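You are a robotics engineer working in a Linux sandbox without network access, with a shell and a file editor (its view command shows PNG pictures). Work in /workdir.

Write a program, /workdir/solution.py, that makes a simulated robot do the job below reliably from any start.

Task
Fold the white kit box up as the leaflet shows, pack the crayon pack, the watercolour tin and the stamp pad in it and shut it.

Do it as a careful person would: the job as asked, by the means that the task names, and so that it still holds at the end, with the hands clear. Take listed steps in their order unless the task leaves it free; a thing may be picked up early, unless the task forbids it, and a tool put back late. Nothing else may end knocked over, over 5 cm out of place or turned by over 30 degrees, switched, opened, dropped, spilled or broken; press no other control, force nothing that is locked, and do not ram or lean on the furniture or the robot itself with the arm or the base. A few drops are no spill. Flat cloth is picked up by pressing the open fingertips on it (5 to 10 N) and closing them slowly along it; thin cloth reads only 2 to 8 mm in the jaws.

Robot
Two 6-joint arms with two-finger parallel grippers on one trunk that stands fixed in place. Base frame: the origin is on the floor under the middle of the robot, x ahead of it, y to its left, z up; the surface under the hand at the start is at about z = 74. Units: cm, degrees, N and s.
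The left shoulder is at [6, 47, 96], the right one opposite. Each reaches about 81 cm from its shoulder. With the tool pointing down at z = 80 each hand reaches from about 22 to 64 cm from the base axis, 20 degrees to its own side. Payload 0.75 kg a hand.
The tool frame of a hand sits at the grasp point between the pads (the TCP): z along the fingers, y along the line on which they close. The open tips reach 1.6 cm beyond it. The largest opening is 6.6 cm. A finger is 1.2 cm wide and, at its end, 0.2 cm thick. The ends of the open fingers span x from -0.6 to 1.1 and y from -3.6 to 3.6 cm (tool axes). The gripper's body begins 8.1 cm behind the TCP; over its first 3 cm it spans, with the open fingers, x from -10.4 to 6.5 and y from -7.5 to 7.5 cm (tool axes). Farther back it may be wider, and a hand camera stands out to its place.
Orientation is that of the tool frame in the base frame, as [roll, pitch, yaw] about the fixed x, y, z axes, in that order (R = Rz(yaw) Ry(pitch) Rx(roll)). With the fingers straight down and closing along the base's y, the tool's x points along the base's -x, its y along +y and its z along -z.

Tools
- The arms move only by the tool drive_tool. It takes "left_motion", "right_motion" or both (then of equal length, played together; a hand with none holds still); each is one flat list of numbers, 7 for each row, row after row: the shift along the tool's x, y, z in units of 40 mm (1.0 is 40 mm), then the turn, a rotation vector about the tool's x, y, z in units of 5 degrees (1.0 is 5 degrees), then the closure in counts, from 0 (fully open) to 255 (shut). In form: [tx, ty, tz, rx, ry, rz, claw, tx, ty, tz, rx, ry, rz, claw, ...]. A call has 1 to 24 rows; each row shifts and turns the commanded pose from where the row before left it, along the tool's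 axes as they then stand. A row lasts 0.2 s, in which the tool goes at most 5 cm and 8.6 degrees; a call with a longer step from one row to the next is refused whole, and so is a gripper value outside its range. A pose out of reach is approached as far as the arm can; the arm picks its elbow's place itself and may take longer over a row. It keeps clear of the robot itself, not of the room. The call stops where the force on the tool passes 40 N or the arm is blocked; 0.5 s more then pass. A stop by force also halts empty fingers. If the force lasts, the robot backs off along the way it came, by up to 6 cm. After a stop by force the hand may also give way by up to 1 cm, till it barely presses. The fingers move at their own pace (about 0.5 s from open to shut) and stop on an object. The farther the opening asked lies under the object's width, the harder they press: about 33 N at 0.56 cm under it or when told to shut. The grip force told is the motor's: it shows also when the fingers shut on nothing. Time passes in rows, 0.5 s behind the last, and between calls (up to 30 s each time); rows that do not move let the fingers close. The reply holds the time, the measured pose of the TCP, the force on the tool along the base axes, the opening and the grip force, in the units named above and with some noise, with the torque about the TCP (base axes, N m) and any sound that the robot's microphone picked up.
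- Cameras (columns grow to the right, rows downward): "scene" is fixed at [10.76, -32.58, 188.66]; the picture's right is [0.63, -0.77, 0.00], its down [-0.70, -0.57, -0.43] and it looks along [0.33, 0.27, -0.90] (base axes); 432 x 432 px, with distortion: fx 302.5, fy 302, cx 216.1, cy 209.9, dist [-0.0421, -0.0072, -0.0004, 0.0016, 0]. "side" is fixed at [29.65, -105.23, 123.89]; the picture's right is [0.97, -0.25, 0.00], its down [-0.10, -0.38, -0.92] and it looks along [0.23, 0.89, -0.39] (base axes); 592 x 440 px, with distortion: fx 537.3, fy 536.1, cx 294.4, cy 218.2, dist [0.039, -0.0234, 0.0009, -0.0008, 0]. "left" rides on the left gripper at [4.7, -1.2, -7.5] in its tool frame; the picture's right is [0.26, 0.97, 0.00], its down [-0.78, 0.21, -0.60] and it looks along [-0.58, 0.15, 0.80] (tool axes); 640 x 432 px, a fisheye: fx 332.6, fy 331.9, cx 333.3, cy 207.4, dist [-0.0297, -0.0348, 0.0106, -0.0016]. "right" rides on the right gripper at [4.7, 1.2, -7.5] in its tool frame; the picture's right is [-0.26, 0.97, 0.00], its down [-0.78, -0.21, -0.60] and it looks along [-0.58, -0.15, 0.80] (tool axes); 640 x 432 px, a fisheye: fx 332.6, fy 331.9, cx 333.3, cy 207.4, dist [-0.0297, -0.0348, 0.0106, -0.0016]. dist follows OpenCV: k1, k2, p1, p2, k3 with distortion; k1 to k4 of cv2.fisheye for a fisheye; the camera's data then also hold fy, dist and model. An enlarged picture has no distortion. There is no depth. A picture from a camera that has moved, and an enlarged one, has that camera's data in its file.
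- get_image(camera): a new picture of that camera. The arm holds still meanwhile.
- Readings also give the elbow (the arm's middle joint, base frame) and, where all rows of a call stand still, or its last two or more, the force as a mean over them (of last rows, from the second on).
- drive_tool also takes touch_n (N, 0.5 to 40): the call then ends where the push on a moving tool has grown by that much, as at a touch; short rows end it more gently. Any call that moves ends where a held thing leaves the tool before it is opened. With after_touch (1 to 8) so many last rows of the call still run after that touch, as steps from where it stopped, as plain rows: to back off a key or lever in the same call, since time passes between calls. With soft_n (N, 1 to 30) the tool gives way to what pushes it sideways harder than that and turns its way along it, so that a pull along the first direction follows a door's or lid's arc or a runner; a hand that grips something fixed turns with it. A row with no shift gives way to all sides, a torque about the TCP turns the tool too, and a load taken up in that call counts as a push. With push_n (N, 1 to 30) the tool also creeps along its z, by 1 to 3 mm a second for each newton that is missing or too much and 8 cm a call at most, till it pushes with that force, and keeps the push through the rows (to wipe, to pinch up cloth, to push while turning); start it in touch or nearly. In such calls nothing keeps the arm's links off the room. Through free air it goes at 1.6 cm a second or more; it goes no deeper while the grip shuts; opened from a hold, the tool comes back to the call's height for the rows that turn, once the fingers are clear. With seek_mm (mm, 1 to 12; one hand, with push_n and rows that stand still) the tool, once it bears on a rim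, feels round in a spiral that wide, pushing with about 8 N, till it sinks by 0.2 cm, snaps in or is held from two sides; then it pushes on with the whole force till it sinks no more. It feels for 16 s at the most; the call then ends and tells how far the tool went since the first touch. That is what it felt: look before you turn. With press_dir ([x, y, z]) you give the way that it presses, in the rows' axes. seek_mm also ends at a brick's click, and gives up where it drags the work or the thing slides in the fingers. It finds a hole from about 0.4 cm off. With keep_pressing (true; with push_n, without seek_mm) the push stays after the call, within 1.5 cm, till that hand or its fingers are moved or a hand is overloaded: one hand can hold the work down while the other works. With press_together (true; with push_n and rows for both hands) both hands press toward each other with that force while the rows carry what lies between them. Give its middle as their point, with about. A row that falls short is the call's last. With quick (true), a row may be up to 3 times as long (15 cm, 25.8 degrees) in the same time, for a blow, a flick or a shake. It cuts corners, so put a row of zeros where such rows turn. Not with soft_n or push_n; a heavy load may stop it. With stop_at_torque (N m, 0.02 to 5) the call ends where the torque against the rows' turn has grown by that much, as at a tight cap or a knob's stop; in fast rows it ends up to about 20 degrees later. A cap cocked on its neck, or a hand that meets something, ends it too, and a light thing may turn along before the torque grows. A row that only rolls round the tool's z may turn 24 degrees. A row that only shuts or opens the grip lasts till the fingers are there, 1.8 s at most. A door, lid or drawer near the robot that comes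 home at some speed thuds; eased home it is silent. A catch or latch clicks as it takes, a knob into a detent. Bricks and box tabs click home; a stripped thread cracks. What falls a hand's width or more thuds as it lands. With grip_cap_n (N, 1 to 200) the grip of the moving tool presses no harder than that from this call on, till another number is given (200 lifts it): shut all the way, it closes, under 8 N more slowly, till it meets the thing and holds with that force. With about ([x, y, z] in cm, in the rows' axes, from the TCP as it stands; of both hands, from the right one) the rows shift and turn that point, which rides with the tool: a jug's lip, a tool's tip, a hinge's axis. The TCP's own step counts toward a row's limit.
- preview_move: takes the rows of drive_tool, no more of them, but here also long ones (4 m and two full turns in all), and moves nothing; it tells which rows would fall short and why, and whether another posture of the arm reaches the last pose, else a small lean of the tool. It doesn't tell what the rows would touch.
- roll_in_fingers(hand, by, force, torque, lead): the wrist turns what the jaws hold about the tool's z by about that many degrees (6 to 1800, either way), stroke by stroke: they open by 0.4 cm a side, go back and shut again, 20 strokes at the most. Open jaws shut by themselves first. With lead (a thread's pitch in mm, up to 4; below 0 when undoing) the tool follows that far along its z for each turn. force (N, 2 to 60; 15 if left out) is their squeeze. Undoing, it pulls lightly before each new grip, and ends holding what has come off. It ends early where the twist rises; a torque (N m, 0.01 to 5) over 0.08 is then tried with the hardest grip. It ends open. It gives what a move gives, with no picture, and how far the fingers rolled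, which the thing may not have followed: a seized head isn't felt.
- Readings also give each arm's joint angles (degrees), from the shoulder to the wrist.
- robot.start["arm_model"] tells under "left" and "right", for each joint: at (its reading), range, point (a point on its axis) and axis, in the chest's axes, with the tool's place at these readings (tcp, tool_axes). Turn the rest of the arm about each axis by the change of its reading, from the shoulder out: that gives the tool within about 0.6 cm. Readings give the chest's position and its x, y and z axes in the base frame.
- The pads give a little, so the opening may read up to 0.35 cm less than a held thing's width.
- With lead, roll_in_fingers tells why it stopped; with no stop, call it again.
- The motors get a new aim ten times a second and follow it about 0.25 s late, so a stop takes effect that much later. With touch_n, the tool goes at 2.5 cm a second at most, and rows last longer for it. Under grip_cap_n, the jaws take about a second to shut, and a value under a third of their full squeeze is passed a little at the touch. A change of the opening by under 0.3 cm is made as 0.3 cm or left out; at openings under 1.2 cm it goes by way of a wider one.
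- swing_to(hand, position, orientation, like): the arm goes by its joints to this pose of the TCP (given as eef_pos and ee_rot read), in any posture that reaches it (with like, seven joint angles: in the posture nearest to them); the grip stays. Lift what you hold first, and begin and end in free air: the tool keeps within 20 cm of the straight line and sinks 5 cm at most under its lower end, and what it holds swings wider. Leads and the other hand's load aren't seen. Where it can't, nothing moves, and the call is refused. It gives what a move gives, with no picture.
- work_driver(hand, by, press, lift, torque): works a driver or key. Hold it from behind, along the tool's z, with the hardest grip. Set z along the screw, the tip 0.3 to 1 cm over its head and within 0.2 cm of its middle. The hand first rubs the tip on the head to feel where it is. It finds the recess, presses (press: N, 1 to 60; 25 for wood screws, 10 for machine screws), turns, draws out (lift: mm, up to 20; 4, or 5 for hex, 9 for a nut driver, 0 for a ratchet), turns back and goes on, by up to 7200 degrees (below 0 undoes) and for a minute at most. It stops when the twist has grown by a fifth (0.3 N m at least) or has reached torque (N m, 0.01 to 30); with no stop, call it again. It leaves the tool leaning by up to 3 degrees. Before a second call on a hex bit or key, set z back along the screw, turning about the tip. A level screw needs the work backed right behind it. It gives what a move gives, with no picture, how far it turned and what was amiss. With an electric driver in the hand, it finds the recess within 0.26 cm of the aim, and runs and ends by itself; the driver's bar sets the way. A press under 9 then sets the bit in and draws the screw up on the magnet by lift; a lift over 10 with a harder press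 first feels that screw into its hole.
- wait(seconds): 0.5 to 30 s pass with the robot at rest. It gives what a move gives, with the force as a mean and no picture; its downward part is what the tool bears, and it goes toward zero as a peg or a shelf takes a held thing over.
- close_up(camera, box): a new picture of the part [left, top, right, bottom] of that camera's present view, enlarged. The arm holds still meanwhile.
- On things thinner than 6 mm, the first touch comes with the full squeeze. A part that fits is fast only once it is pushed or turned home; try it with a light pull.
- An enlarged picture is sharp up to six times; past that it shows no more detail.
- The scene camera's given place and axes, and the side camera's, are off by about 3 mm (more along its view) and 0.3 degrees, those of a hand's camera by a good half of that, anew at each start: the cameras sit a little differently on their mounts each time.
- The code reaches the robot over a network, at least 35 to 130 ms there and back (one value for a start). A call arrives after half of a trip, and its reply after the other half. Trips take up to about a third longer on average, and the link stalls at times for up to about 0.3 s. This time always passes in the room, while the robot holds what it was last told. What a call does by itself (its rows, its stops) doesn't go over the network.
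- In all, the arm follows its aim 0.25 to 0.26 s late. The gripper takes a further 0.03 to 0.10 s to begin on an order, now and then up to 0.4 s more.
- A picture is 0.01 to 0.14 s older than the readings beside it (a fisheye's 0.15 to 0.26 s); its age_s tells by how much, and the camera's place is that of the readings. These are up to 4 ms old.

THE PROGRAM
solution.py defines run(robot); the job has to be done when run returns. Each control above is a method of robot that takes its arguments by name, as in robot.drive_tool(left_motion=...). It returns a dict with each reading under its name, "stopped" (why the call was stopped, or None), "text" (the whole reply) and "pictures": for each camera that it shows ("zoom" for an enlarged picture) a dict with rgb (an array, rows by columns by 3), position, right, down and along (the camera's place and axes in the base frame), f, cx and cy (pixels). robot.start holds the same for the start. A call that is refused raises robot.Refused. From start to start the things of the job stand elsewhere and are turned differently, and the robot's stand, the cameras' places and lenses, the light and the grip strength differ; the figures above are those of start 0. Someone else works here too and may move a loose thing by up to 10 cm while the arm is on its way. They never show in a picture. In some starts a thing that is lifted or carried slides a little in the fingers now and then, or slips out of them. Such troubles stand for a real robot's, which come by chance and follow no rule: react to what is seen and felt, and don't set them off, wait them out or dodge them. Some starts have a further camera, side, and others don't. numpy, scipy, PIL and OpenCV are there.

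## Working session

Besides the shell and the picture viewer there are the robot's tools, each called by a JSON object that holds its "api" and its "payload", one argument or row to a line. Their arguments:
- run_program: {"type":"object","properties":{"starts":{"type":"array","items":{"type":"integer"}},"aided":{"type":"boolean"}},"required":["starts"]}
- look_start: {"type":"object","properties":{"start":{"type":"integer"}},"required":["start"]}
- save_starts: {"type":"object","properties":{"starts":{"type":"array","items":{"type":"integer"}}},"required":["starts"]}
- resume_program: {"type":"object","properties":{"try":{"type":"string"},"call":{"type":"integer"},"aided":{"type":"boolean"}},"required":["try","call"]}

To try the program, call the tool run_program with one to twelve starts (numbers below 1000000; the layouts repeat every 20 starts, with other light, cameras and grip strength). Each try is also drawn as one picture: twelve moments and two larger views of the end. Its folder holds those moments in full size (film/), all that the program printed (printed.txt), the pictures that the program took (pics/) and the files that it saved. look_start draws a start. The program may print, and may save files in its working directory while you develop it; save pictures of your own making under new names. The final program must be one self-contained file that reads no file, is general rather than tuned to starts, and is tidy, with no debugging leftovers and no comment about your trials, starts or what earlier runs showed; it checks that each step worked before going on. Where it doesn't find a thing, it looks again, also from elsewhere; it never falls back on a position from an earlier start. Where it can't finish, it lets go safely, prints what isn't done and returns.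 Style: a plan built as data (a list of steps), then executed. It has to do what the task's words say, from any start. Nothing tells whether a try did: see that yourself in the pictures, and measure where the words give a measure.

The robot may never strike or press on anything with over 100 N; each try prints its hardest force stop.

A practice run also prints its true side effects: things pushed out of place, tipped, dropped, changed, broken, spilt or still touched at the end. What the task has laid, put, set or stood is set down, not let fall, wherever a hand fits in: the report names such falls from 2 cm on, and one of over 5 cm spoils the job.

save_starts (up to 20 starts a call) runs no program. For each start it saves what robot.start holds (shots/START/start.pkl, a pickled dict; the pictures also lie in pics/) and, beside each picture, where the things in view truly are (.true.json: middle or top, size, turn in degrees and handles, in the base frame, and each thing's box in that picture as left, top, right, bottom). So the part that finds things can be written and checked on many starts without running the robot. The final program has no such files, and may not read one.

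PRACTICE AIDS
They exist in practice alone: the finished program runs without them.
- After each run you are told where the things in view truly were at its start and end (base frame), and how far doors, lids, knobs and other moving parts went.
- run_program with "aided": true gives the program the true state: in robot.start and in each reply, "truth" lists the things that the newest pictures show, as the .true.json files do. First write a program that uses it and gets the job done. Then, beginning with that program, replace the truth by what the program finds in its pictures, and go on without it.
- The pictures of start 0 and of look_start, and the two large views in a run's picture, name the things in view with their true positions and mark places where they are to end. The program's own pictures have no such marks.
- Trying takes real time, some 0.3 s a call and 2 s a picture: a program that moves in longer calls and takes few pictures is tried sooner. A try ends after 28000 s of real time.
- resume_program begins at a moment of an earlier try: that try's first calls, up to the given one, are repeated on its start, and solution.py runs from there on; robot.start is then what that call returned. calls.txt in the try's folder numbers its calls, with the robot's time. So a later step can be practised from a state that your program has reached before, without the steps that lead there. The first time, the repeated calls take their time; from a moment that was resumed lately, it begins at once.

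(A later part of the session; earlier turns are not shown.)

```bash
cd /workdir; cat src/a_geometry.py src/b_box.py
```

```text
"""Fold the kit box, pack the three goods in it and shut it.

Lengths are in cm, angles in degrees, forces in N. The file holds, in this order: the geometry
of the robot and of the box, the vision, the arm control, the steps and the plan.
"""
import itertools
import re
from collections import namedtuple
from functools import lru_cache

import cv2
import numpy as np
from scipy.spatial import ConvexHull
from scipy.spatial.transform import Rotation


class Setback(Exception):
    """A step did not go as planned; the hands let go and it is tried afresh."""


# ---------------------------------------------------------------- basic geometry

X, Y, Z = np.eye(3)
TABLE = 74.0
LEFT, RIGHT = HANDS = ("left", "right")


def unit(vector):
    return np.asarray(vector, float) / np.linalg.norm(vector)


def from_rotvec(radians):
    return cv2.Rodrigues(np.asarray(radians, float))[0]


def to_rotvec(matrix):
    return Rotation.from_matrix(matrix).as_rotvec()


def rot(axis, degrees):
    return from_rotvec(unit(axis) * np.radians(degrees))


def wrap(degrees):
    return (degrees + 180) % 360 - 180


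def angle_between(first, second):
    return np.degrees(np.linalg.norm(to_rotvec(first.T @ second)))


def corners(xs, ys, zs):
    return np.array(list(itertools.product(xs, ys, zs)), float)


def along(start, end, spacing):
    """Points from start to end, both included, at most `spacing` apart."""
    return np.linspace(start, end, int(np.linalg.norm(np.subtract(end, start)) / spacing) + 2)


# ---------------------------------------------------------------- the robot

OPEN = 6.6
TIP = np.array([0.3, 0.0, 1.6])
SHOULDER = {LEFT: np.array([6.0, 47.0, 96.0]), RIGHT: np.array([6.0, -47.0, 96.0])}
MIRROR = {LEFT: -1, RIGHT: 1}
UPPER_ARM, ELBOW_BEND, FOREARM, HAND = 30.594, 11.31, 30.0, 20.0
JOINT_MIN = np.array([-175, -104, 2, -175, -105, -175])
JOINT_MAX = np.array([175, 70, 178, 175, 126, 175])
FINGER = np.vstack([corners([-0.2, 0.85], [0, 0.2], [1.6]), corners([-2.6, 1.9], [0, 1.9], [-3.2]),
                    corners([3.1], [0.4, 2.7], [-5.0, -6.5]), corners([-3.7], [0, 2.7], [-6.5, -8.2]),
                    corners([1.5], [0, 2.7], [-8.2])])


class Pose(namedtuple("Pose", "p R opening")):
    """Place and axes of a tool, and the opening of its jaws."""

    @property
    def tip(self):
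        return self.p + self.R @ TIP

    def shifted(self, by):
        return self._replace(p=self.p + by)

    def backed(self, distance):
        return self.shifted(-distance * self.R[:, 2])

    def opened(self, opening):
        return self._replace(opening=opening)

    def toward(self, other, share):
        turn = from_rotvec(to_rotvec(self.R.T @ other.R) * share)
        return Pose(self.p + (other.p - self.p) * share, self.R @ turn,
                    self.opening + (other.opening - self.opening) * share)


def tool_at(point, axes, opening=0.0, spot=TIP):
    """The pose that puts a spot of the tool, by default the fingertips' middle, at a point."""
    return Pose(np.asarray(point, float) - axes @ spot, axes, opening)


def tool_axes(pointing, closing):
    z = unit(pointing)
    y = unit(closing - z * (closing @ z))
    return np.column_stack([np.cross(y, z), y, z])


def aim(heading, dip, roll=0):
    """Axes of a tool pointing `dip` below a heading; at roll 0 its jaws close level."""
    return rot(Z, heading) @ rot(Y, 90 + dip) @ rot(Z, roll)


def forward(hand, q):
    """TCP, tool axes, wrist and elbow at the six joint angles q."""
    sign = MIRROR[hand]
    waist = rot(Z, sign * q[0])
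    elbow = SHOULDER[hand] + waist @ rot(Y, q[1] + ELBOW_BEND)[:, 2] * UPPER_ARM
    forearm = waist @ rot(Y, q[1] + q[2])
    wrist = elbow + forearm[:, 2] * FOREARM
    axes = forearm @ rot(Z, sign * q[3]) @ rot(Y, q[4]) @ rot(Z, sign * q[5])
    return wrist + axes[:, 2] * HAND, axes, wrist, elbow


def postures(hand, pose):
    """The two sets of joint angles that give a pose (none beyond reach), limits not heeded."""
    sign = MIRROR[hand]
    wrist = pose.p - pose.R[:, 2] * HAND - SHOULDER[hand]
    cosine = (wrist @ wrist - UPPER_ARM ** 2 - FOREARM ** 2) / (2 * UPPER_ARM * FOREARM)
    if cosine > 1:
        return []
    bend = np.arccos(cosine)
    lean = (np.arctan2(np.hypot(wrist[0], wrist[1]), wrist[2])
            - np.arctan2(FOREARM * np.sin(bend), UPPER_ARM + FOREARM * np.cos(bend)))
    heading, lean, bend = np.degrees([np.arctan2(wrist[1], wrist[0]), lean, bend])
    m = (rot(Z, heading) @ rot(Y, lean + bend)).T @ pose.R
    roll, pitch, spin = np.degrees([np.arctan2(m[1, 2], m[0, 2]), np.arccos(np.clip(m[2, 2], -1, 1)),
                                    np.arctan2(m[2, 1], -m[2, 0])])
    arm = [sign * heading, lean - ELBOW_BEND, bend + ELBOW_BEND]
    return [np.array(arm + [sign * roll, pitch, sign * spin]),
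            np.array(arm + [wrap(sign * roll + 180), -pitch, wrap(sign * spin + 180)])]


def follow(hand, way, q):
    """Joint angles along a way that is begun near q, or None where it is out of reach."""
    track = []
    for pose in way:
        choices = [q + wrap(choice - q) for choice in postures(hand, pose) if choice[4] * q[4] > 0]
        if not choices:
            return None
        q = choices[0]
        track.append(q)
    return np.array(track)


def jacobian(hand, q):
    """Metres that the TCP goes for each radian of each joint."""
    here = forward(hand, q)[0]
    return np.column_stack([forward(hand, q + step)[0] - here for step in np.eye(6) * 0.01]) / np.radians(1)


Solid = namedtuple("Solid", "planes points")


def solid(vertices):
    hull = ConvexHull(vertices)
    edges = {tuple(sorted(pair)) for face in hull.simplices for pair in itertools.combinations(face, 2)}
    points = np.vstack([along(vertices[a], vertices[b], 1.2) for a, b in edges])
    return Solid(np.unique(hull.equations.round(4), axis=0), np.unique(points.round(1), axis=0))


@lru_cache(maxsize=None)
def hand_solids(hand, opening):
    """Convex parts of a hand in its tool frame: the two fingers, then the body and the cameras."""
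    finger = FINGER + [0, opening / 2, 0]
    camera = 1.2 * MIRROR[hand]
    return [solid(part) for part in (
        finger, finger * [1, -1, 1],
        corners([-3.2, 1.6], [-7.5, 7.5], [-7.2, -10.6]),
        corners([-3.2, 3.2], [-3.0, 3.0], [-10.6, -23.0]),
        corners([-11.2, -6.3], [-2.2, 2.2], [-9.8, -14.0]),
        corners([3.9, 6.4], [camera - 1.1, camera + 1.1], [-7.2, -9.6]))]


WHOLE_HAND, BODY_ONLY = slice(None), slice(2, None)


def hand_points(hand, pose, parts=WHOLE_HAND):
    solids = hand_solids(hand, round(pose.opening * 4) / 4)[parts]
    return np.vstack([part.points for part in solids]) @ pose.R.T + pose.p


def hand_gap(hand, pose, points, parts=WHOLE_HAND):
    """About how far the nearest of some points is from a hand; negative inside it."""
    local = (points - pose.p) @ pose.R
    return min((local @ part.planes[:, :3].T + part.planes[:, 3]).max(1).min()
               for part in hand_solids(hand, round(pose.opening * 4) / 4)[parts])


def forearm_points(hand, pose):
    choices = postures(hand, pose)
    return along(*forward(hand, choices[0])[2:], 3.0) if choices else pose.p[None]


def arms_gap(poses):
    """Room between the two arms."""
    gaps = []
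    for hand, other in (HANDS, HANDS[::-1]):
        gaps.append(hand_gap(hand, poses[hand], hand_points(other, poses[other])))
        gaps.append(hand_gap(hand, poses[hand], forearm_points(other, poses[other])) - 3.0)
    return min(gaps)


# Lower and upper corners of the space that hands and box stay out of: the robot's stand, and
# the back and the left end of the table, where other things are kept.
STAND = ([-40, -70, 81.5], [18, 70, 83.3])
BACK_OF_TABLE = [([64, -18, 70], [95, 22, 85]), ([64, -60, 70], [95, -17, 98])]
LEFT_END = ([26, 21, 70], [66, 45, 76.6])
KEEP_OUT = [STAND, *BACK_OF_TABLE, LEFT_END]


def room_gap(points, zones=KEEP_OUT):
    return min(np.maximum(low - points, points - high).max(1).min() for low, high in zones)


# ---------------------------------------------------------------- the box
# The flat blank has axes u and v: the base lies at the origin, the front wall toward +v, the lid
# toward -v, the "near" side toward -u. Every other panel hangs on its parent by a crease.

CARD = 0.27
Panel = namedtuple("Panel", "parent pivot axis outline")


def mirrored(half):
    return half + [(-u, v) for u, v in half[::-1]]


def blank_panels():
    panels = {
        "base": Panel(None, (0, 0), (1, 0), mirrored([(9.4, -8.15), (9.4, 8.15)])),
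        "front": Panel("base", (0, 8.15), (1, 0), mirrored([(9.4, 8.15), (9.4, 13.46)])),
        "top": Panel("front", (0, 13.46), (1, 0), mirrored([(9.1, 13.46), (9.1, 14.12)])),
        "inner": Panel("top", (0, 14.12), (1, 0), mirrored([(9.1, 14.12), (8.87, 19.3)])),
        "back": Panel("base", (0, -8.15), (-1, 0), mirrored([(9.3, -8.15), (9.3, -13.47)])),
        "lid": Panel("back", (0, -13.47), (-1, 0), mirrored([(8.95, -13.47), (8.95, -28.75)])),
        "flap": Panel("lid", (0, -28.75), (-1, 0), mirrored([(8.56, -28.75), (7.3, -33.42)]))}
    side = [(9.4, -7.85), (14.72, -7.85), (14.72, 7.85), (9.4, 7.85)]
    ear = [(9.65, 7.82), (14.54, 7.82), (14.54, 11.8), (13.5, 13.86), (9.65, 13.86)]
    wing = [(8.95, -14.0), (10.7, -14.9), (12.1, -16.5), (13.5, -19.1), (13.5, -26.35), (8.95, -28.1)]
    for name, s in (("near", -1), ("far", 1)):
        panels[name] = Panel("base", (9.4 * s, 0), (0, -s), [(u * s, v) for u, v in side])
        for end, t in (("front", 1), ("back", -1)):
            panels[f"{name} {end} ear"] = Panel(name, (0, 7.82 * t), (t, 0), [(u * s, v * t) for u, v in ear])
        panels[f"{name} wing"] = Panel("lid", (8.95 * s, 0), (0, -s), [(u * s, v) for u, v in wing])
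    return panels


class Shape:
    """Flat convex panels joined by creases. Their borders are cut into stretches for the eyes to find."""

    def __init__(self, panels, thickness):
        self.panels, self.thickness, self.names = panels, thickness, list(panels)
        self.rims = np.zeros((len(panels), 6, 3))  # the half planes that bound each panel
        self.points, stretches = {}, []
        for index, (name, panel) in enumerate(panels.items()):
            ring, rim_points = np.array([(u, v, 0.0) for u, v in panel.outline]), []
            for side, (a, b) in enumerate(zip(ring, np.roll(ring, -1, 0))):
                outward = unit(np.cross(b - a, Z))
                outward *= np.sign(outward @ (a - ring.mean(0)))
                self.rims[index, side] = *outward[:2], -outward @ a
                count = round(np.linalg.norm(b - a) / 3.2 + 0.15)
                stretches += [(index, outward, a + np.outer((i + np.linspace(0.12, 0.88, 5)) / count, b - a))
                              for i in range(count)]
                rim_points.append(along(a, b, 1.0)[:-1])
            grid = corners(*(along(low, high, 1.8) for low, high in zip(ring.min(0)[:2], ring.max(0))), [0])
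            self.points[name] = np.vstack([*rim_points, grid[self.contain(grid)[index]]])
        self.owner, self.outward, self.stretches = map(np.array, zip(*stretches))
        self.joined = self.contain(self.stretches[:, 2] + 0.05 * self.outward) | (thickness == 0)
        self.carried = np.array([[self.hangs_on(name, crease) for crease in self.names[1:]] for name in self.names])

    def contain(self, points):
        """For each panel, which points of the flat layout lie on it."""
        return (points[..., :2] @ self.rims[:, :, :2].transpose(0, 2, 1) + self.rims[:, None, :, 2] <= 0).all(-1)

    def hangs_on(self, name, crease):
        return name is not None and (name == crease or self.hangs_on(self.panels[name].parent, crease))


BLANK = Shape(blank_panels(), CARD)
CREASES = BLANK.names[1:]
WINGS, FRONT_EARS, BACK_EARS = ([f"near {part}", f"far {part}"] for part in ("wing", "front ear", "back ear"))
LATCHED = {"front": 90, "top": 80, "inner": 100, "near": 89, "far": 89, **dict.fromkeys(FRONT_EARS, 90)}
LEANING, AJAR, SHUT = ({"back": 87, "lid": lid, "flap": flap} for lid, flap in ((55, 60), (83, 93), (95, 86)))


def side_of(panel):
    return -1 if panel.startswith("near") else 1


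class Box:
    """A state of the box, or of one of the goods: middle and axes of its base, and the angle of every crease."""

    def __init__(self, middle, axes, angles=None, shape=BLANK):
        self.middle, self.axes, self.shape = np.array(middle, float), axes, shape
        self.angles = {**dict.fromkeys(shape.names[1:], 0.0), **(angles or {})}
        self.frames = {"base": (axes, self.middle)}

    def __call__(self, u, v, z=0.0):
        return self.point("base", u, v, z)

    @property
    def heading(self):
        return np.degrees(np.arctan2(self.axes[1, 0], self.axes[0, 0]))

    @property
    def place(self):
        return self.middle[0], self.middle[1], self.heading

    @property
    def tilt(self):
        return np.degrees(np.arccos(min(self.axes[2, 2], 1.0)))

    @property
    def latched(self):
        return self.angles["top"] > 75

    @property
    def lid_angle(self):
        """How far the lid has come over: 90 is level on the box."""
        return self.angles["back"] + self.angles["lid"] - 90

    def frame(self, name):
        """Axes and origin that take flat coordinates on a panel into the room."""
        if name not in self.frames:
            panel = self.shape.panels[name]
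            axes, origin = self.frame(panel.parent)
            turn, pivot = rot([*panel.axis, 0], self.angles[name]), np.array([*panel.pivot, 0.0])
            self.frames[name] = axes @ turn, origin + axes @ (pivot - turn @ pivot)
        return self.frames[name]

    def point(self, name, u, v, z=0.0):
        axes, origin = self.frame(name)
        return origin + axes @ [u, v, z]

    def local(self, point, name="base"):
        axes, origin = self.frame(name)
        return (point - origin) @ axes

    def direction(self, u, v, z=0.0):
        return self.axes @ [u, v, z]

    def points(self, names=None):
        return np.vstack([self.shape.points[name] @ self.frame(name)[0].T + self.frame(name)[1]
                          for name in names or self.shape.names])

    def folded(self, angles=None, **more):
        return Box(self.middle, self.axes, {**self.angles, **(angles or {}), **more}, self.shape)

    def placed(self, x, y, heading, lift=0.0):
        return Box([x, y, TABLE + CARD / 2 + lift], rot(Z, heading), self.angles, self.shape)

    def turned(self, axis, degrees, about):
        turn = rot(axis, degrees)
        return Box(about + turn @ (self.middle - about), turn @ self.axes, self.angles, self.shape)

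    def changed(self, by):
        """The state after a change of its middle, of its axes and of the creases' angles, as one vector."""
        return Box(self.middle + by[:3], from_rotvec(np.radians(by[3:6])) @ self.axes,
                   {name: angle + more for (name, angle), more in zip(self.angles.items(), by[6:])}, self.shape)

    def change_to(self, other):
        return np.r_[other.middle - self.middle, np.degrees(to_rotvec(other.axes @ self.axes.T)),
                     [other.angles[name] - angle for name, angle in self.angles.items()]]

    def toward(self, other, share):
        return self.changed(self.change_to(other) * share)

    def until(self, other, count):
        """The states that lead from this one to another."""
        return [self.toward(other, (i + 1) / count) for i in range(count)]


FLAT = Box([0, 0, TABLE + CARD / 2], np.eye(3))


def tipped_back(box, degrees):
    """The tray turned up about the back crease, while the back wall and the lid stay where they are."""
    return box.folded(back=box.angles["back"] + degrees).turned(box.direction(1, 0), degrees, box(0, -8.15))


# ---------------------------------------------------------------- the goods

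Goods = namedtuple("Goods", "name size hue")
CRAYONS = Goods("crayon pack", (9.6, 5.2, 1.6), 50)
TIN = Goods("watercolour tin", (11.2, 5.0, 1.7), 220)
PAD = Goods("stamp pad", (7.8, 5.2, 1.8), 356)


@lru_cache(maxsize=None)
def block(goods):
    """One of the goods as a shut box at the origin, with its length along u."""
    u, v, height = goods.size[0] / 2, goods.size[1] / 2, goods.size[2]
    panels = {"base": Panel(None, (0, 0), (1, 0), mirrored([(u, -v), (u, v)]))}
    for s in (-1, 1):
        panels[f"side {s}"] = Panel("base", (0, s * v), (s, 0), mirrored([(u, s * v), (u, s * (v + height))]))
        panels[f"end {s}"] = Panel("base", (s * u, 0), (0, -s), [(s * a, b) for b, a in mirrored([(v, u), (v, u + height)])])
    panels["top"] = Panel("side 1", (0, v + height), (1, 0), mirrored([(u, v + height), (u, 3 * v + height)]))
    return Box([0, 0, 0], np.eye(3), dict.fromkeys(list(panels)[1:], 90.0), Shape(panels, 0))
```

```bash
cd /workdir; cat src/c_vision.py
```

```text
# ---------------------------------------------------------------- the eyes
# A state is projected into all pictures, and edges are looked for across each visible stretch of
# its borders. A beam search picks the edges that agree with each other, and so corrects the state,
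# the places of the fixed cameras and the readings of the arms together.

FIXED_CAMERAS = ("scene", "side")
CAMERAS = (*FIXED_CAMERAS, *HANDS)
SLOTS = {camera: slice(6 * index, 6 * index + 6) for index, camera in enumerate(CAMERAS)}
# Standard deviations. A fixed camera is off by a shift and a turn, an arm by its six joint angles.
LASTING_ERRORS = np.array([0.3, 0.3, 0.45, 0.3, 0.3, 0.3] * 2 + [0.9, 0.6, 0.6, 2.5, 1.2, 2.5] * 2)
PASSING_ERRORS = np.array([0.02, 0.02, 0.02, 0.02, 0.02, 0.02] * 2 + [0.35, 0.4, 0.35, 0.4, 0.5, 0.5] * 2)
STILL_SPREAD = np.array([1.0, 1.0, 0.4, 2.5, 2.5, 3.0] + [6.0 if crease in ("back", "lid") else 4.0 for crease in CREASES])
MOVED_SPREAD = np.array([1.5, 1.5, 0.8, 4.0, 4.0, 5.0] + [0.5 if crease == "top" else 10.0 for crease in CREASES])
RESTING_SPREAD = np.array([9.0, 9.0, 0.08, 0.3, 0.3, 9.0] + [10.0] * len(CREASES))
LATCHED_SPREAD = np.array([9.0] * 6 + [0.5 if crease in LATCHED else 10.0 for crease in CREASES])
TIPPED_SPREAD = np.r_[MOVED_SPREAD[:6], np.zeros(len(CREASES))]
GOODS_SPREAD = np.array([1.2, 1.2, 0.2, 1.5, 1.5, 8.0] + [0.01] * 5)
CLOSE_SPREAD = np.array([0.5, 0.5, 0.15, 1.0, 1.0, 3.0] + [0.01] * 5)
HELD_SPREAD = np.array([1.0, 1.0, 0.8, 8.0, 8.0, 4.0] + [0.01] * 5)
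EDGE_NOISE = 0.13
TAP, CHOICES, BEAM = 0.1, 6, 40  # spacing of the samples across a border; edges and hypotheses kept
WORK_AREA = ([25, -42, TABLE], [65, 48, TABLE])
Fit = namedtuple("Fit", "state errors covariance score seen found")


def ramp(values, low, high):
    return np.clip((values - low) / (high - low), 0, 1)


def normed(vectors):
    return vectors / np.linalg.norm(vectors, axis=-1, keepdims=True)


def twists(axes, points):
    """The motions of one degree about each of some lines, as a turn and the origin's shift."""
    return np.radians(np.hstack([axes, np.cross(points, axes)]))


def free_twists(point):
    return np.vstack([np.eye(3, 6, 3), twists(np.eye(3), point)])


def state_twists(state):
    creases = [(state.frame(name)[0] @ [*panel.axis, 0], state.point(name, *panel.pivot))
               for name, panel in state.shape.panels.items() if panel.parent]
    return np.vstack([free_twists(state.middle), twists(*map(np.array, zip(*creases)))])


def joint_twists(hand, q):
    _, axes, wrist, elbow = forward(hand, q)
    level, forearm = rot(Z, MIRROR[hand] * q[0])[:, 1], unit(wrist - elbow)
    pitch = rot(forearm, MIRROR[hand] * q[3]) @ level
    return twists(np.array([Z * MIRROR[hand], level, level, forearm * MIRROR[hand], pitch, axes[:, 2] * MIRROR[hand]]),
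                  np.array([SHOULDER[hand], SHOULDER[hand], elbow, wrist, wrist, wrist]))


def robot_solids(arms):
    """Points that span the convex parts of the robot, with some margin."""
    cube = corners(*[[-1, 1]] * 3)
    solids = [np.vstack([along(a, b, 10.0) for a, b in itertools.combinations(corners(*zip(*STAND)), 2)])]
    for hand in HANDS:
        pose, (wrist, elbow) = arms.reached(hand), forward(hand, arms.read_joints(hand))[2:]
        solids += [(part.points[::3, None] + 0.35 * cube).reshape(-1, 3) @ pose.R.T + pose.p
                   for part in hand_solids(hand, round(pose.opening * 4) / 4)]
        for a, b, radius in ((wrist, elbow, 3.5), (elbow, SHOULDER[hand], 4.5), (SHOULDER[hand], SHOULDER[hand] - Z * 9, 8)):
            solids.append((along(a, b, 8.0)[:, None] + radius * cube).reshape(-1, 3))
    return solids


def pixels(picture, local):
    """Where points, given in a camera's own axes, lie in its picture."""
    if picture.get("model") == "fisheye":
        radius = np.hypot(local[..., 0], local[..., 1]) + 1e-9
        angle = np.minimum(np.arctan2(radius, local[..., 2]), 1.5)
        scale = angle * np.polyval([*picture["dist"][::-1], 1], angle ** 2) / radius
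    else:
        scale = 1 / np.maximum(local[..., 2], 1.0)
    return local[..., :2] * scale[..., None] * [picture["f"], picture.get("fy", picture["f"])] + [picture["cx"], picture["cy"]]


def camera_axes(picture):
    return np.column_stack([picture[axis] for axis in ("right", "down", "along")])


class View:
    """One picture, and the place of its camera."""

    def __init__(self, camera, picture, white, arms, errors):
        self.camera, self.picture = camera, picture
        if camera in HANDS:
            self.q, self.tool = arms.read_joints(camera), arms.read_pose(camera)
        self.locate(errors)
        self.rgb = (cv2.GaussianBlur(picture["rgb"].astype(np.float32), (0, 0), 0.7) + 8) / np.float32(white + 8)
        self.light = np.log(self.rgb.mean(2))
        self.blue = cv2.GaussianBlur(np.log(self.rgb[..., 2] / self.rgb[..., 0]), (0, 0), 0.8)
        near_robot = np.zeros(self.light.shape, np.uint8)
        for points in robot_solids(arms):
            points = points[(points - self.position) @ self.axes[:, 2] > 1]
            if len(points):
                cv2.fillConvexPoly(near_robot, cv2.convexHull(np.int32(self.pixels(points))), 1)
        dark = (self.light < -2.4) | (near_robot > 0) & (self.light < np.where(np.abs(self.blue) < 0.13, -0.65, -1.7))
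        dark = cv2.morphologyEx(np.uint8(dark), cv2.MORPH_OPEN, np.ones((5, 5)))
        self.clear = 1 - np.float32(cv2.dilate(dark, np.ones((7, 7))))

    def locate(self, errors):
        error, place, axes = errors[SLOTS[self.camera]], np.array(self.picture["position"]), camera_axes(self.picture)
        if self.camera in HANDS:
            true = Pose(*forward(self.camera, self.q + error)[:2], 0)
            turn = true.R @ self.tool.R.T
            self.position, self.axes = true.p + turn @ (place - self.tool.p), turn @ axes
            self.twists = joint_twists(self.camera, self.q + error)
        else:
            self.position, self.axes = place + error[:3], from_rotvec(np.radians(error[3:])) @ axes
            self.twists = free_twists(self.position)

    def pixels(self, points):
        return pixels(self.picture, (points - self.position) @ self.axes)

    def look_for(self, hue, box):
        """Map what darkens at the thing's edge, what lies around it (1, the table; -1, other things), what
        looks like it and what is in the clear. Card has no hue; the box may hide a thing that has one."""
        self.screen = hue and box
        if hue is None:
            likeness = ramp(self.light, -0.9, -0.5) * ramp(np.abs(self.blue), 0.16, 0.08)
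            maps = self.light, ramp(self.blue, 0.05, 0.2) - ramp(self.blue, -0.25, -0.4), likeness, self.clear
        else:
            hsv = cv2.cvtColor(self.rgb, cv2.COLOR_RGB2HSV)
            likeness = ramp(hsv[..., 1], 0.38, 0.52) * ramp(np.abs(wrap(hsv[..., 0] - hue)), 20, 10) * (self.light > -2.6)
            labels = np.zeros(likeness.shape, np.float32)
            for patch in cv2.findContours(np.uint8(likeness > 0.5), cv2.RETR_EXTERNAL, cv2.CHAIN_APPROX_SIMPLE)[0]:
                cv2.fillConvexPoly(labels, cv2.convexHull(patch), 1)
            likeness = np.maximum(likeness, labels)
            maps = likeness / 2, 1 - likeness, likeness, np.maximum(self.clear, cv2.dilate(likeness, np.ones((5, 5))))
        self.maps = np.float32(np.dstack(maps))

    def sample(self, points):
        spots = np.float32(self.pixels(points)).reshape(-1, points.shape[-2], 2)
        return np.moveaxis(cv2.remap(self.maps, spots, None, cv2.INTER_LINEAR).reshape(*points.shape[:-1], 4), -1, 0)


def first_hits(state, eye, points):
    """For each panel, where the rays from an eye to some points meet it, as shares of their lengths."""
    axes, origins = map(np.array, zip(*map(state.frame, state.shape.names)))
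    eyes, rays = np.einsum("pi,pij->pj", eye - origins, axes)[:, None], (points.reshape(-1, 3) - eye) @ axes
    shares = -eyes[..., 2] / (rays[..., 2] + 1e-9)
    met = state.shape.contain(eyes + shares[..., None] * rays) & (shares > 0)
    return np.where(met, shares, np.inf).reshape(-1, *points.shape[:-1])


Borders = namedtuple("Borders", "owner points across face visible backed")


def visible_borders(state, view, whole=False):
    """The stretches of a state's borders that show as edges in a view."""
    shape = state.shape
    axes, origins = (np.array(part)[shape.owner] for part in zip(*map(state.frame, shape.names)))
    points = shape.stretches @ axes.transpose(0, 2, 1) + origins[:, None]
    outward, normal = np.einsum("sij,sj->si", axes, shape.outward), axes[:, :, 2]
    sight, tangent = normed(points[:, 2] - view.position), normed(points[:, -1] - points[:, 0])
    across = normed(np.cross(tangent, sight))
    across *= np.sign((across * outward).sum(1))[:, None]
    others = (np.arange(len(shape.names))[:, None] != shape.owner)[..., None]
    hidden = ((first_hits(state, view.position, points - 0.2 * outward[:, None]) < 1) & others).any(0)
    if view.screen:
        hidden |= (first_hits(view.screen, view.position, points - 0.5 * Z - 2.5 * sight[:, None]) < 1).any(0)
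    beyond = np.where(others, first_hits(state, view.position, points + 0.25 * across[:, None]), np.inf)
    folded_on = (np.isfinite(beyond) & shape.joined[..., None]).any(0)
    spots, size = view.pixels(points), view.light.shape[::-1]
    visible = ~hidden & ~folded_on & (beyond.min(0) > 0.99) & (whole | ((spots > -40) & (spots < np.add(size, 40))).all(-1))
    keep = (visible.sum(1) >= 2) & (np.abs((tangent * sight).sum(1)) < 0.93)
    # The visible face ends this far from the middle of the card; a negative value leaves the cut in view.
    face = -np.sign((normal * sight).sum(1)) * (normal * across).sum(1)
    face = shape.thickness / 2 * np.where(shape.joined.any(0), 1, face)
    return Borders(*(part[keep] for part in (shape.owner, points, across, face, visible, np.isfinite(beyond).any(0))))


def edge_evidence(borders, view, reach):
    """How much speaks for each stretch's edge at each offset across it, and how much of the stretch is in the clear."""
    taps = round(reach / TAP) + 8
    offsets = np.abs(borders.face)[:, None] + TAP * np.arange(-taps, taps + 1)
    light, around, _, clear = view.sample(borders.points[:, :, None] + (offsets[..., None] * borders.across[:, None])[:, None])

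    def shifted(values, by):
        return np.roll(values, -by, -1)

    outside, foreign = np.maximum(around, 0), np.maximum(-around, 0)
    slope = shifted(light, 1) - shifted(light, -1)
    cut = np.round((borders.face - np.abs(borders.face)) / TAP).astype(int)
    falling = np.take_along_axis(-slope, (np.arange(2 * taps + 1) + cut[:, None])[:, None], -1)
    falling, rising = (np.maximum(step - 0.02, 0) / (np.abs(step) + 0.12) for step in (falling, slope))
    parting = np.clip(shifted(outside, 2) - shifted(outside, -2), 0, 1)
    strength = np.where(borders.backed[..., None], np.where(cut[:, None, None] < 0, 0.6, 0.75) * (falling + rising),
                        0.65 * falling * (1 - shifted(outside, -4)) + 0.55 * parting)
    clear = clear * borders.visible[..., None]
    strength = (strength * (1 - np.minimum(shifted(foreign, -4), shifted(foreign, -7))) - 0.15) * clear
    slants = [sum(shifted(strength[:, row], round(slant * (row - 2) / 2)) for row in range(5)) - 0.06 * abs(slant)
              for slant in range(-4, 5)]
    return 1.5 * np.max(slants, 0)[:, 8:-8], clear[..., taps].mean(1)


def beam_search(rows, offsets, gains, mean, covariance):
    """The change that best explains the clues. Each has a row that tells how a change moves it, and
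    some offsets at which it may lie, with what speaks for each."""
    noises = EDGE_NOISE ** 2 + (0.1 * offsets) ** 2
    means, covariances, scores = mean[None], covariance[None], np.zeros(1)
    for i in np.argsort(-gains[:, 0])[:np.sum(gains[:, 0] > 0.5)]:
        leverage = covariances @ rows[i]
        variance = (leverage @ rows[i])[:, None] + noises[i]
        surprise = offsets[i] - (means @ rows[i])[:, None]
        matched = gains[i] - (surprise ** 2 / variance + np.log(variance / EDGE_NOISE ** 2)) / 2
        foretold = ((matched > 0) & (variance < 2 * noises[i])).any(1)
        options = scores[:, None] + np.c_[matched, np.where(foretold, -np.inf, 0)]
        best = np.argsort(-options, None)[:BEAM]
        parent, choice = np.unravel_index(best[options.flat[best] > options.max() - 12], options.shape)
        gain = leverage[parent] * np.c_[1 / variance, 0 * scores][parent, choice, None]
        means = means[parent] + gain * np.c_[surprise, 0 * scores][parent, choice, None]
        covariances, scores = covariances[parent] - gain[:, :, None] * leverage[parent, None], options[parent, choice]
    return means[0], covariances[0]


def motion_rows(state, owners, points, directions, camera=None, camera_twists=None):
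    """How the state's changes and a camera's errors move points on panels along directions."""
    lines = np.hstack([np.cross(points, directions), directions])
    moved = np.hstack([np.ones((len(owners), 6)), state.shape.carried[owners]])
    errors = np.zeros((len(owners), len(LASTING_ERRORS)))
    if camera:
        errors[:, SLOTS[camera]] = -lines @ camera_twists.T
    return np.hstack([lines @ state_twists(state).T * moved, errors])


def edge_clues(state, view, reach):
    borders = visible_borders(state, view)
    if len(borders.owner):
        evidence = edge_evidence(borders, view, reach)[0]
        peaks = np.where(evidence >= cv2.dilate(evidence, np.ones((1, 5))), evidence, 0)
        taps = np.argsort(-peaks, 1)[:, :CHOICES]
        yield (motion_rows(state, borders.owner, borders.points[:, 2], borders.across, view.camera, view.twists),
               TAP * (taps - evidence.shape[1] // 2), np.take_along_axis(peaks, taps, 1))


def contact_clues(rows, gaps, gain):
    return rows, np.repeat(gaps[:, None], CHOICES, 1), np.outer(np.full(len(gaps), gain), np.eye(CHOICES)[0])


def table_clues(state):
    """The corners of the base may well lie on the table, where they are close to it."""
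    points = np.array([state(*corner) for corner in state.shape.panels["base"].outline])
    return contact_clues(motion_rows(state, [0] * 4, points, np.tile(Z, (4, 1))), TABLE + state.shape.thickness / 2 - points[:, 2], 3.0)


def grip_clues(state, grip, q):
    """A pinched panel lies along the pads."""
    place, axes = forward(grip.hand, q)[:2]
    points, normal = place + np.array([[-2, 0, 1], [2, 0, 1], [0, 0, -1.5]]) @ axes.T, state.frame(grip.panel)[0][:, 2]
    rows = motion_rows(state, [state.shape.names.index(grip.panel)] * 3, points, np.tile(normal, (3, 1)),
                       grip.hand, joint_twists(grip.hand, q))
    return contact_clues(rows, state.local(points, grip.panel)[:, 2], 5.0)


def fit(start, errors, covariance, views, contacts):
    """Fit a state and the errors of cameras and arms to the views, given the covariance of both."""
    state, now, count = start, errors, len(covariance) - len(errors)
    for reach in (3.5, 1.0):
        clues = contacts(state, now)
        for view in views:
            view.locate(now)
            clues += edge_clues(state, view, reach)
        if not clues:
            return Fit(start, errors, covariance, -np.inf, *np.zeros((2, len(start.shape.names))))
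        change, spread = beam_search(*map(np.concatenate, zip(*clues)), np.r_[state.change_to(start), errors - now], covariance)
        state, now = state.changed(change[:count]), now + change[count:]
    tallies = np.zeros((3, len(state.shape.names)))
    for view in views:
        view.locate(now)
        borders = visible_borders(state, view)
        if len(borders.owner):
            evidence, clear = edge_evidence(borders, view, 2 * TAP)
            support, weight = np.maximum(evidence.max(1), 0), clear * np.where(borders.backed.any(1), 0.4, 1)
            for tally, values in zip(tallies, (support - 2.0 * weight, weight, weight * (support > 1.2 * clear))):
                np.add.at(tally, borders.owner, values)
    return Fit(state, now, spread, tallies[0].sum(), *tallies[1:])


def wanting(result, share, panels=slice(None)):
    """Whether less than this share of the borders in plain view has been found in the pictures."""
    return result.found[panels].sum() < share * result.seen[panels].sum() - 0.5


def likely_places(state, views, middles, headings, count=3):
    """The state moved to those of the given places and headings where it best covers what looks like it."""
    found = []
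    for heading in headings:
        turned, scores = state.turned(Z, heading - state.heading, state.middle), 0
        shifts = np.c_[middles - state.middle[:2], np.zeros(len(middles))][:, None]
        inside = turned.points()
        for view in views:
            borders = visible_borders(turned, view, whole=True)
            around = (borders.points[:, 2] + 1.3 * borders.across)[~borders.backed.any(1)]
            scores += view.sample(inside[::len(inside) // 60] + shifts)[2].mean(1) - view.sample(around + shifts)[2].mean(1)
        found.append((scores.max(), turned.changed(np.r_[shifts[scores.argmax(), 0], np.zeros(len(state.angles) + 3)])))
    return [place for _, place in sorted(found, key=lambda option: -option[0])[:count]]


def grid(low, high, spacing):
    return corners(*(along(a, b, spacing) for a, b in zip(low[:2], high)), [0])[:, :2]


class Eyes:
    """Takes the pictures, and keeps what they have told of the cameras and of the arms."""

    def __init__(self, arms):
        self.arms = arms
        self.fixed = {camera: picture for camera, picture in arms.robot.start["pictures"].items() if camera in FIXED_CAMERAS}
        self.white, self.box = {}, FLAT
        self.errors, self.covariance = np.zeros(len(LASTING_ERRORS)), np.diag(LASTING_ERRORS ** 2)

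    def view(self, camera, points, hue):
        if camera in HANDS:
            reply = self.arms.robot.get_image(camera=camera)
        else:
            whole = self.fixed[camera]
            spots = pixels(whole, (points[:, None] + corners(*[[-4, 4]] * 3) - whole["position"]) @ camera_axes(whole))
            window = np.clip([spots.min((0, 1)), spots.max((0, 1))], 0, whole["rgb"].shape[1::-1])
            reply = self.arms.robot.close_up(camera=camera, box=np.int32(window).ravel().tolist())
        picture = next(iter(reply["pictures"].values()))
        if camera not in self.white:
            colours = picture["rgb"].reshape(-1, 3)
            self.white[camera] = np.median(colours[colours.sum(1) >= np.percentile(colours.sum(1), 80)], 0)
        view = View(camera, picture, self.white[camera], self.arms, self.errors)
        view.look_for(hue, self.box)
        return view

    def views(self, points, hands, hue=None):
        """With one fixed camera alone, both hands' cameras have to give the depth."""
        return [self.view(camera, points, hue) for camera in (*self.fixed, *(hands if len(self.fixed) > 1 else HANDS))]

    def fit(self, start, spread, views, contacts=lambda state, errors: []):
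        covariance = np.diag(np.r_[spread, PASSING_ERRORS] ** 2)
        covariance[len(spread):, len(spread):] += self.covariance
        return fit(start, self.errors, covariance, views, contacts)

    def learn(self, result):
        """Keep the lasting part of the fitted errors, and tell the arms all of theirs."""
        count = len(self.errors)
        prior = self.covariance + np.diag(PASSING_ERRORS ** 2)
        gain = self.covariance @ np.linalg.inv(prior)
        self.errors = self.errors + gain @ (result.errors - self.errors)
        self.covariance = self.covariance - gain @ (prior - result.covariance[-count:, -count:]) @ gain.T
        self.covariance += np.diag(LASTING_ERRORS / 40) ** 2
        for hand in HANDS:
            self.arms.arm[hand].error = result.errors[SLOTS[hand]]

    def fit_box(self, expected, spread, views, grips, lost):
        """The best fit; where parts of it find no edges, other places and angles are tried as well."""
        def contacts(state, errors):
            return [table_clues(state), *(grip_clues(state, grip, self.arms.read_joints(grip.hand) + errors[SLOTS[grip.hand]])
                                          for grip in grips)]

        def better(starts, spread=spread):
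            return max([best, *(self.fit(start, spread, views, contacts) for start in starts)], key=merit)

        def merit(result):
            return result.score - 2.5 * np.log1p((expected.change_to(result.state) / spread) ** 2).sum()

        def swung():
            return (best.state.folded(back=back, lid=lid) for back in (15, 40, 65, 90) for lid in (10, 35, 60, 90))

        best = self.fit(expected, spread, views, contacts)
        if lost or wanting(best, 0.7):
            middles = grid(*(WORK_AREA if lost else (expected.middle - 13.5, expected.middle + 13.5)), 1.5)
            headings = expected.heading + (np.arange(-180, 180, 6) if lost else np.arange(-42, 43, 6))
            best = better(likely_places(expected, views[:len(self.fixed)], middles, headings))
        if expected.angles["back"] > 60 and expected.latched:
            best = better(map(expected.folded, (LEANING, AJAR, SHUT)))
        if expected.latched and wanting(best, 0.75, BLANK.carried[:, CREASES.index("back")]):
            best = better(swung())
        if wanting(best, 0.8):
            best = better((tipped_back(best.state, by) for by in (-15, 0, 15, 30)), np.maximum(spread, TIPPED_SPREAD))
        for index, crease in enumerate(CREASES):
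            if spread[6 + index] > 1 and wanting(best, 0.65, BLANK.carried[:, index]):
                best = better(best.state.folded({crease: angle}) for angle in range(0, 125, 18))
        return best

    def find_box(self, expected, hands=(), grips=(), lost=False):
        """The box's state near the one expected, or anywhere if it is lost; None if nothing fits."""
        spread = np.minimum(STILL_SPREAD + 0.3 * np.abs(self.box.change_to(expected)), MOVED_SPREAD)
        if expected.latched:
            expected, spread = expected.folded(LATCHED), np.minimum(spread, LATCHED_SPREAD)
        if not grips and expected.tilt < 4:
            expected, spread = expected.placed(*expected.place), np.minimum(spread, RESTING_SPREAD)
        views = self.views(corners(*zip(*WORK_AREA)) if lost else expected.points(), hands)
        best = self.fit_box(expected, spread, views, grips, lost)
        self.last = best, views
        if wanting(best, 0.6) or best.found.sum() < 10:
            return None
        self.learn(best)
        # An angle that the pictures hardly tell keeps its value, so that it cannot creep from look to look.
        change, doubt = expected.change_to(best.state), np.sqrt(np.diag(best.covariance))[:len(spread)]
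        change[6:] *= (np.abs(change) > 2 * doubt ** 2 / spread)[6:]
        self.box = expected.changed(change)
        return self.box

    def find_goods(self, goods, expected=None, spread=GOODS_SPREAD):
        """The state of one of the goods, near the one expected or anywhere on the table; None if nothing fits."""
        views = self.views(expected.points() if expected else corners(*zip(*WORK_AREA)), [LEFT], goods.hue)
        starts = [expected] if expected else likely_places(
            block(goods).placed(0, 0, 0, 0.3), views, grid(*WORK_AREA, 1.5), np.arange(-180, 0, 15))
        best = max((self.fit(start, spread, views) for start in starts), key=lambda result: result.score)
        self.last = best, views
        if wanting(best, 0.6 if expected else 0.45) or best.found.sum() < 4:
            return None
        if expected:
            self.learn(best)
        return best.state
```

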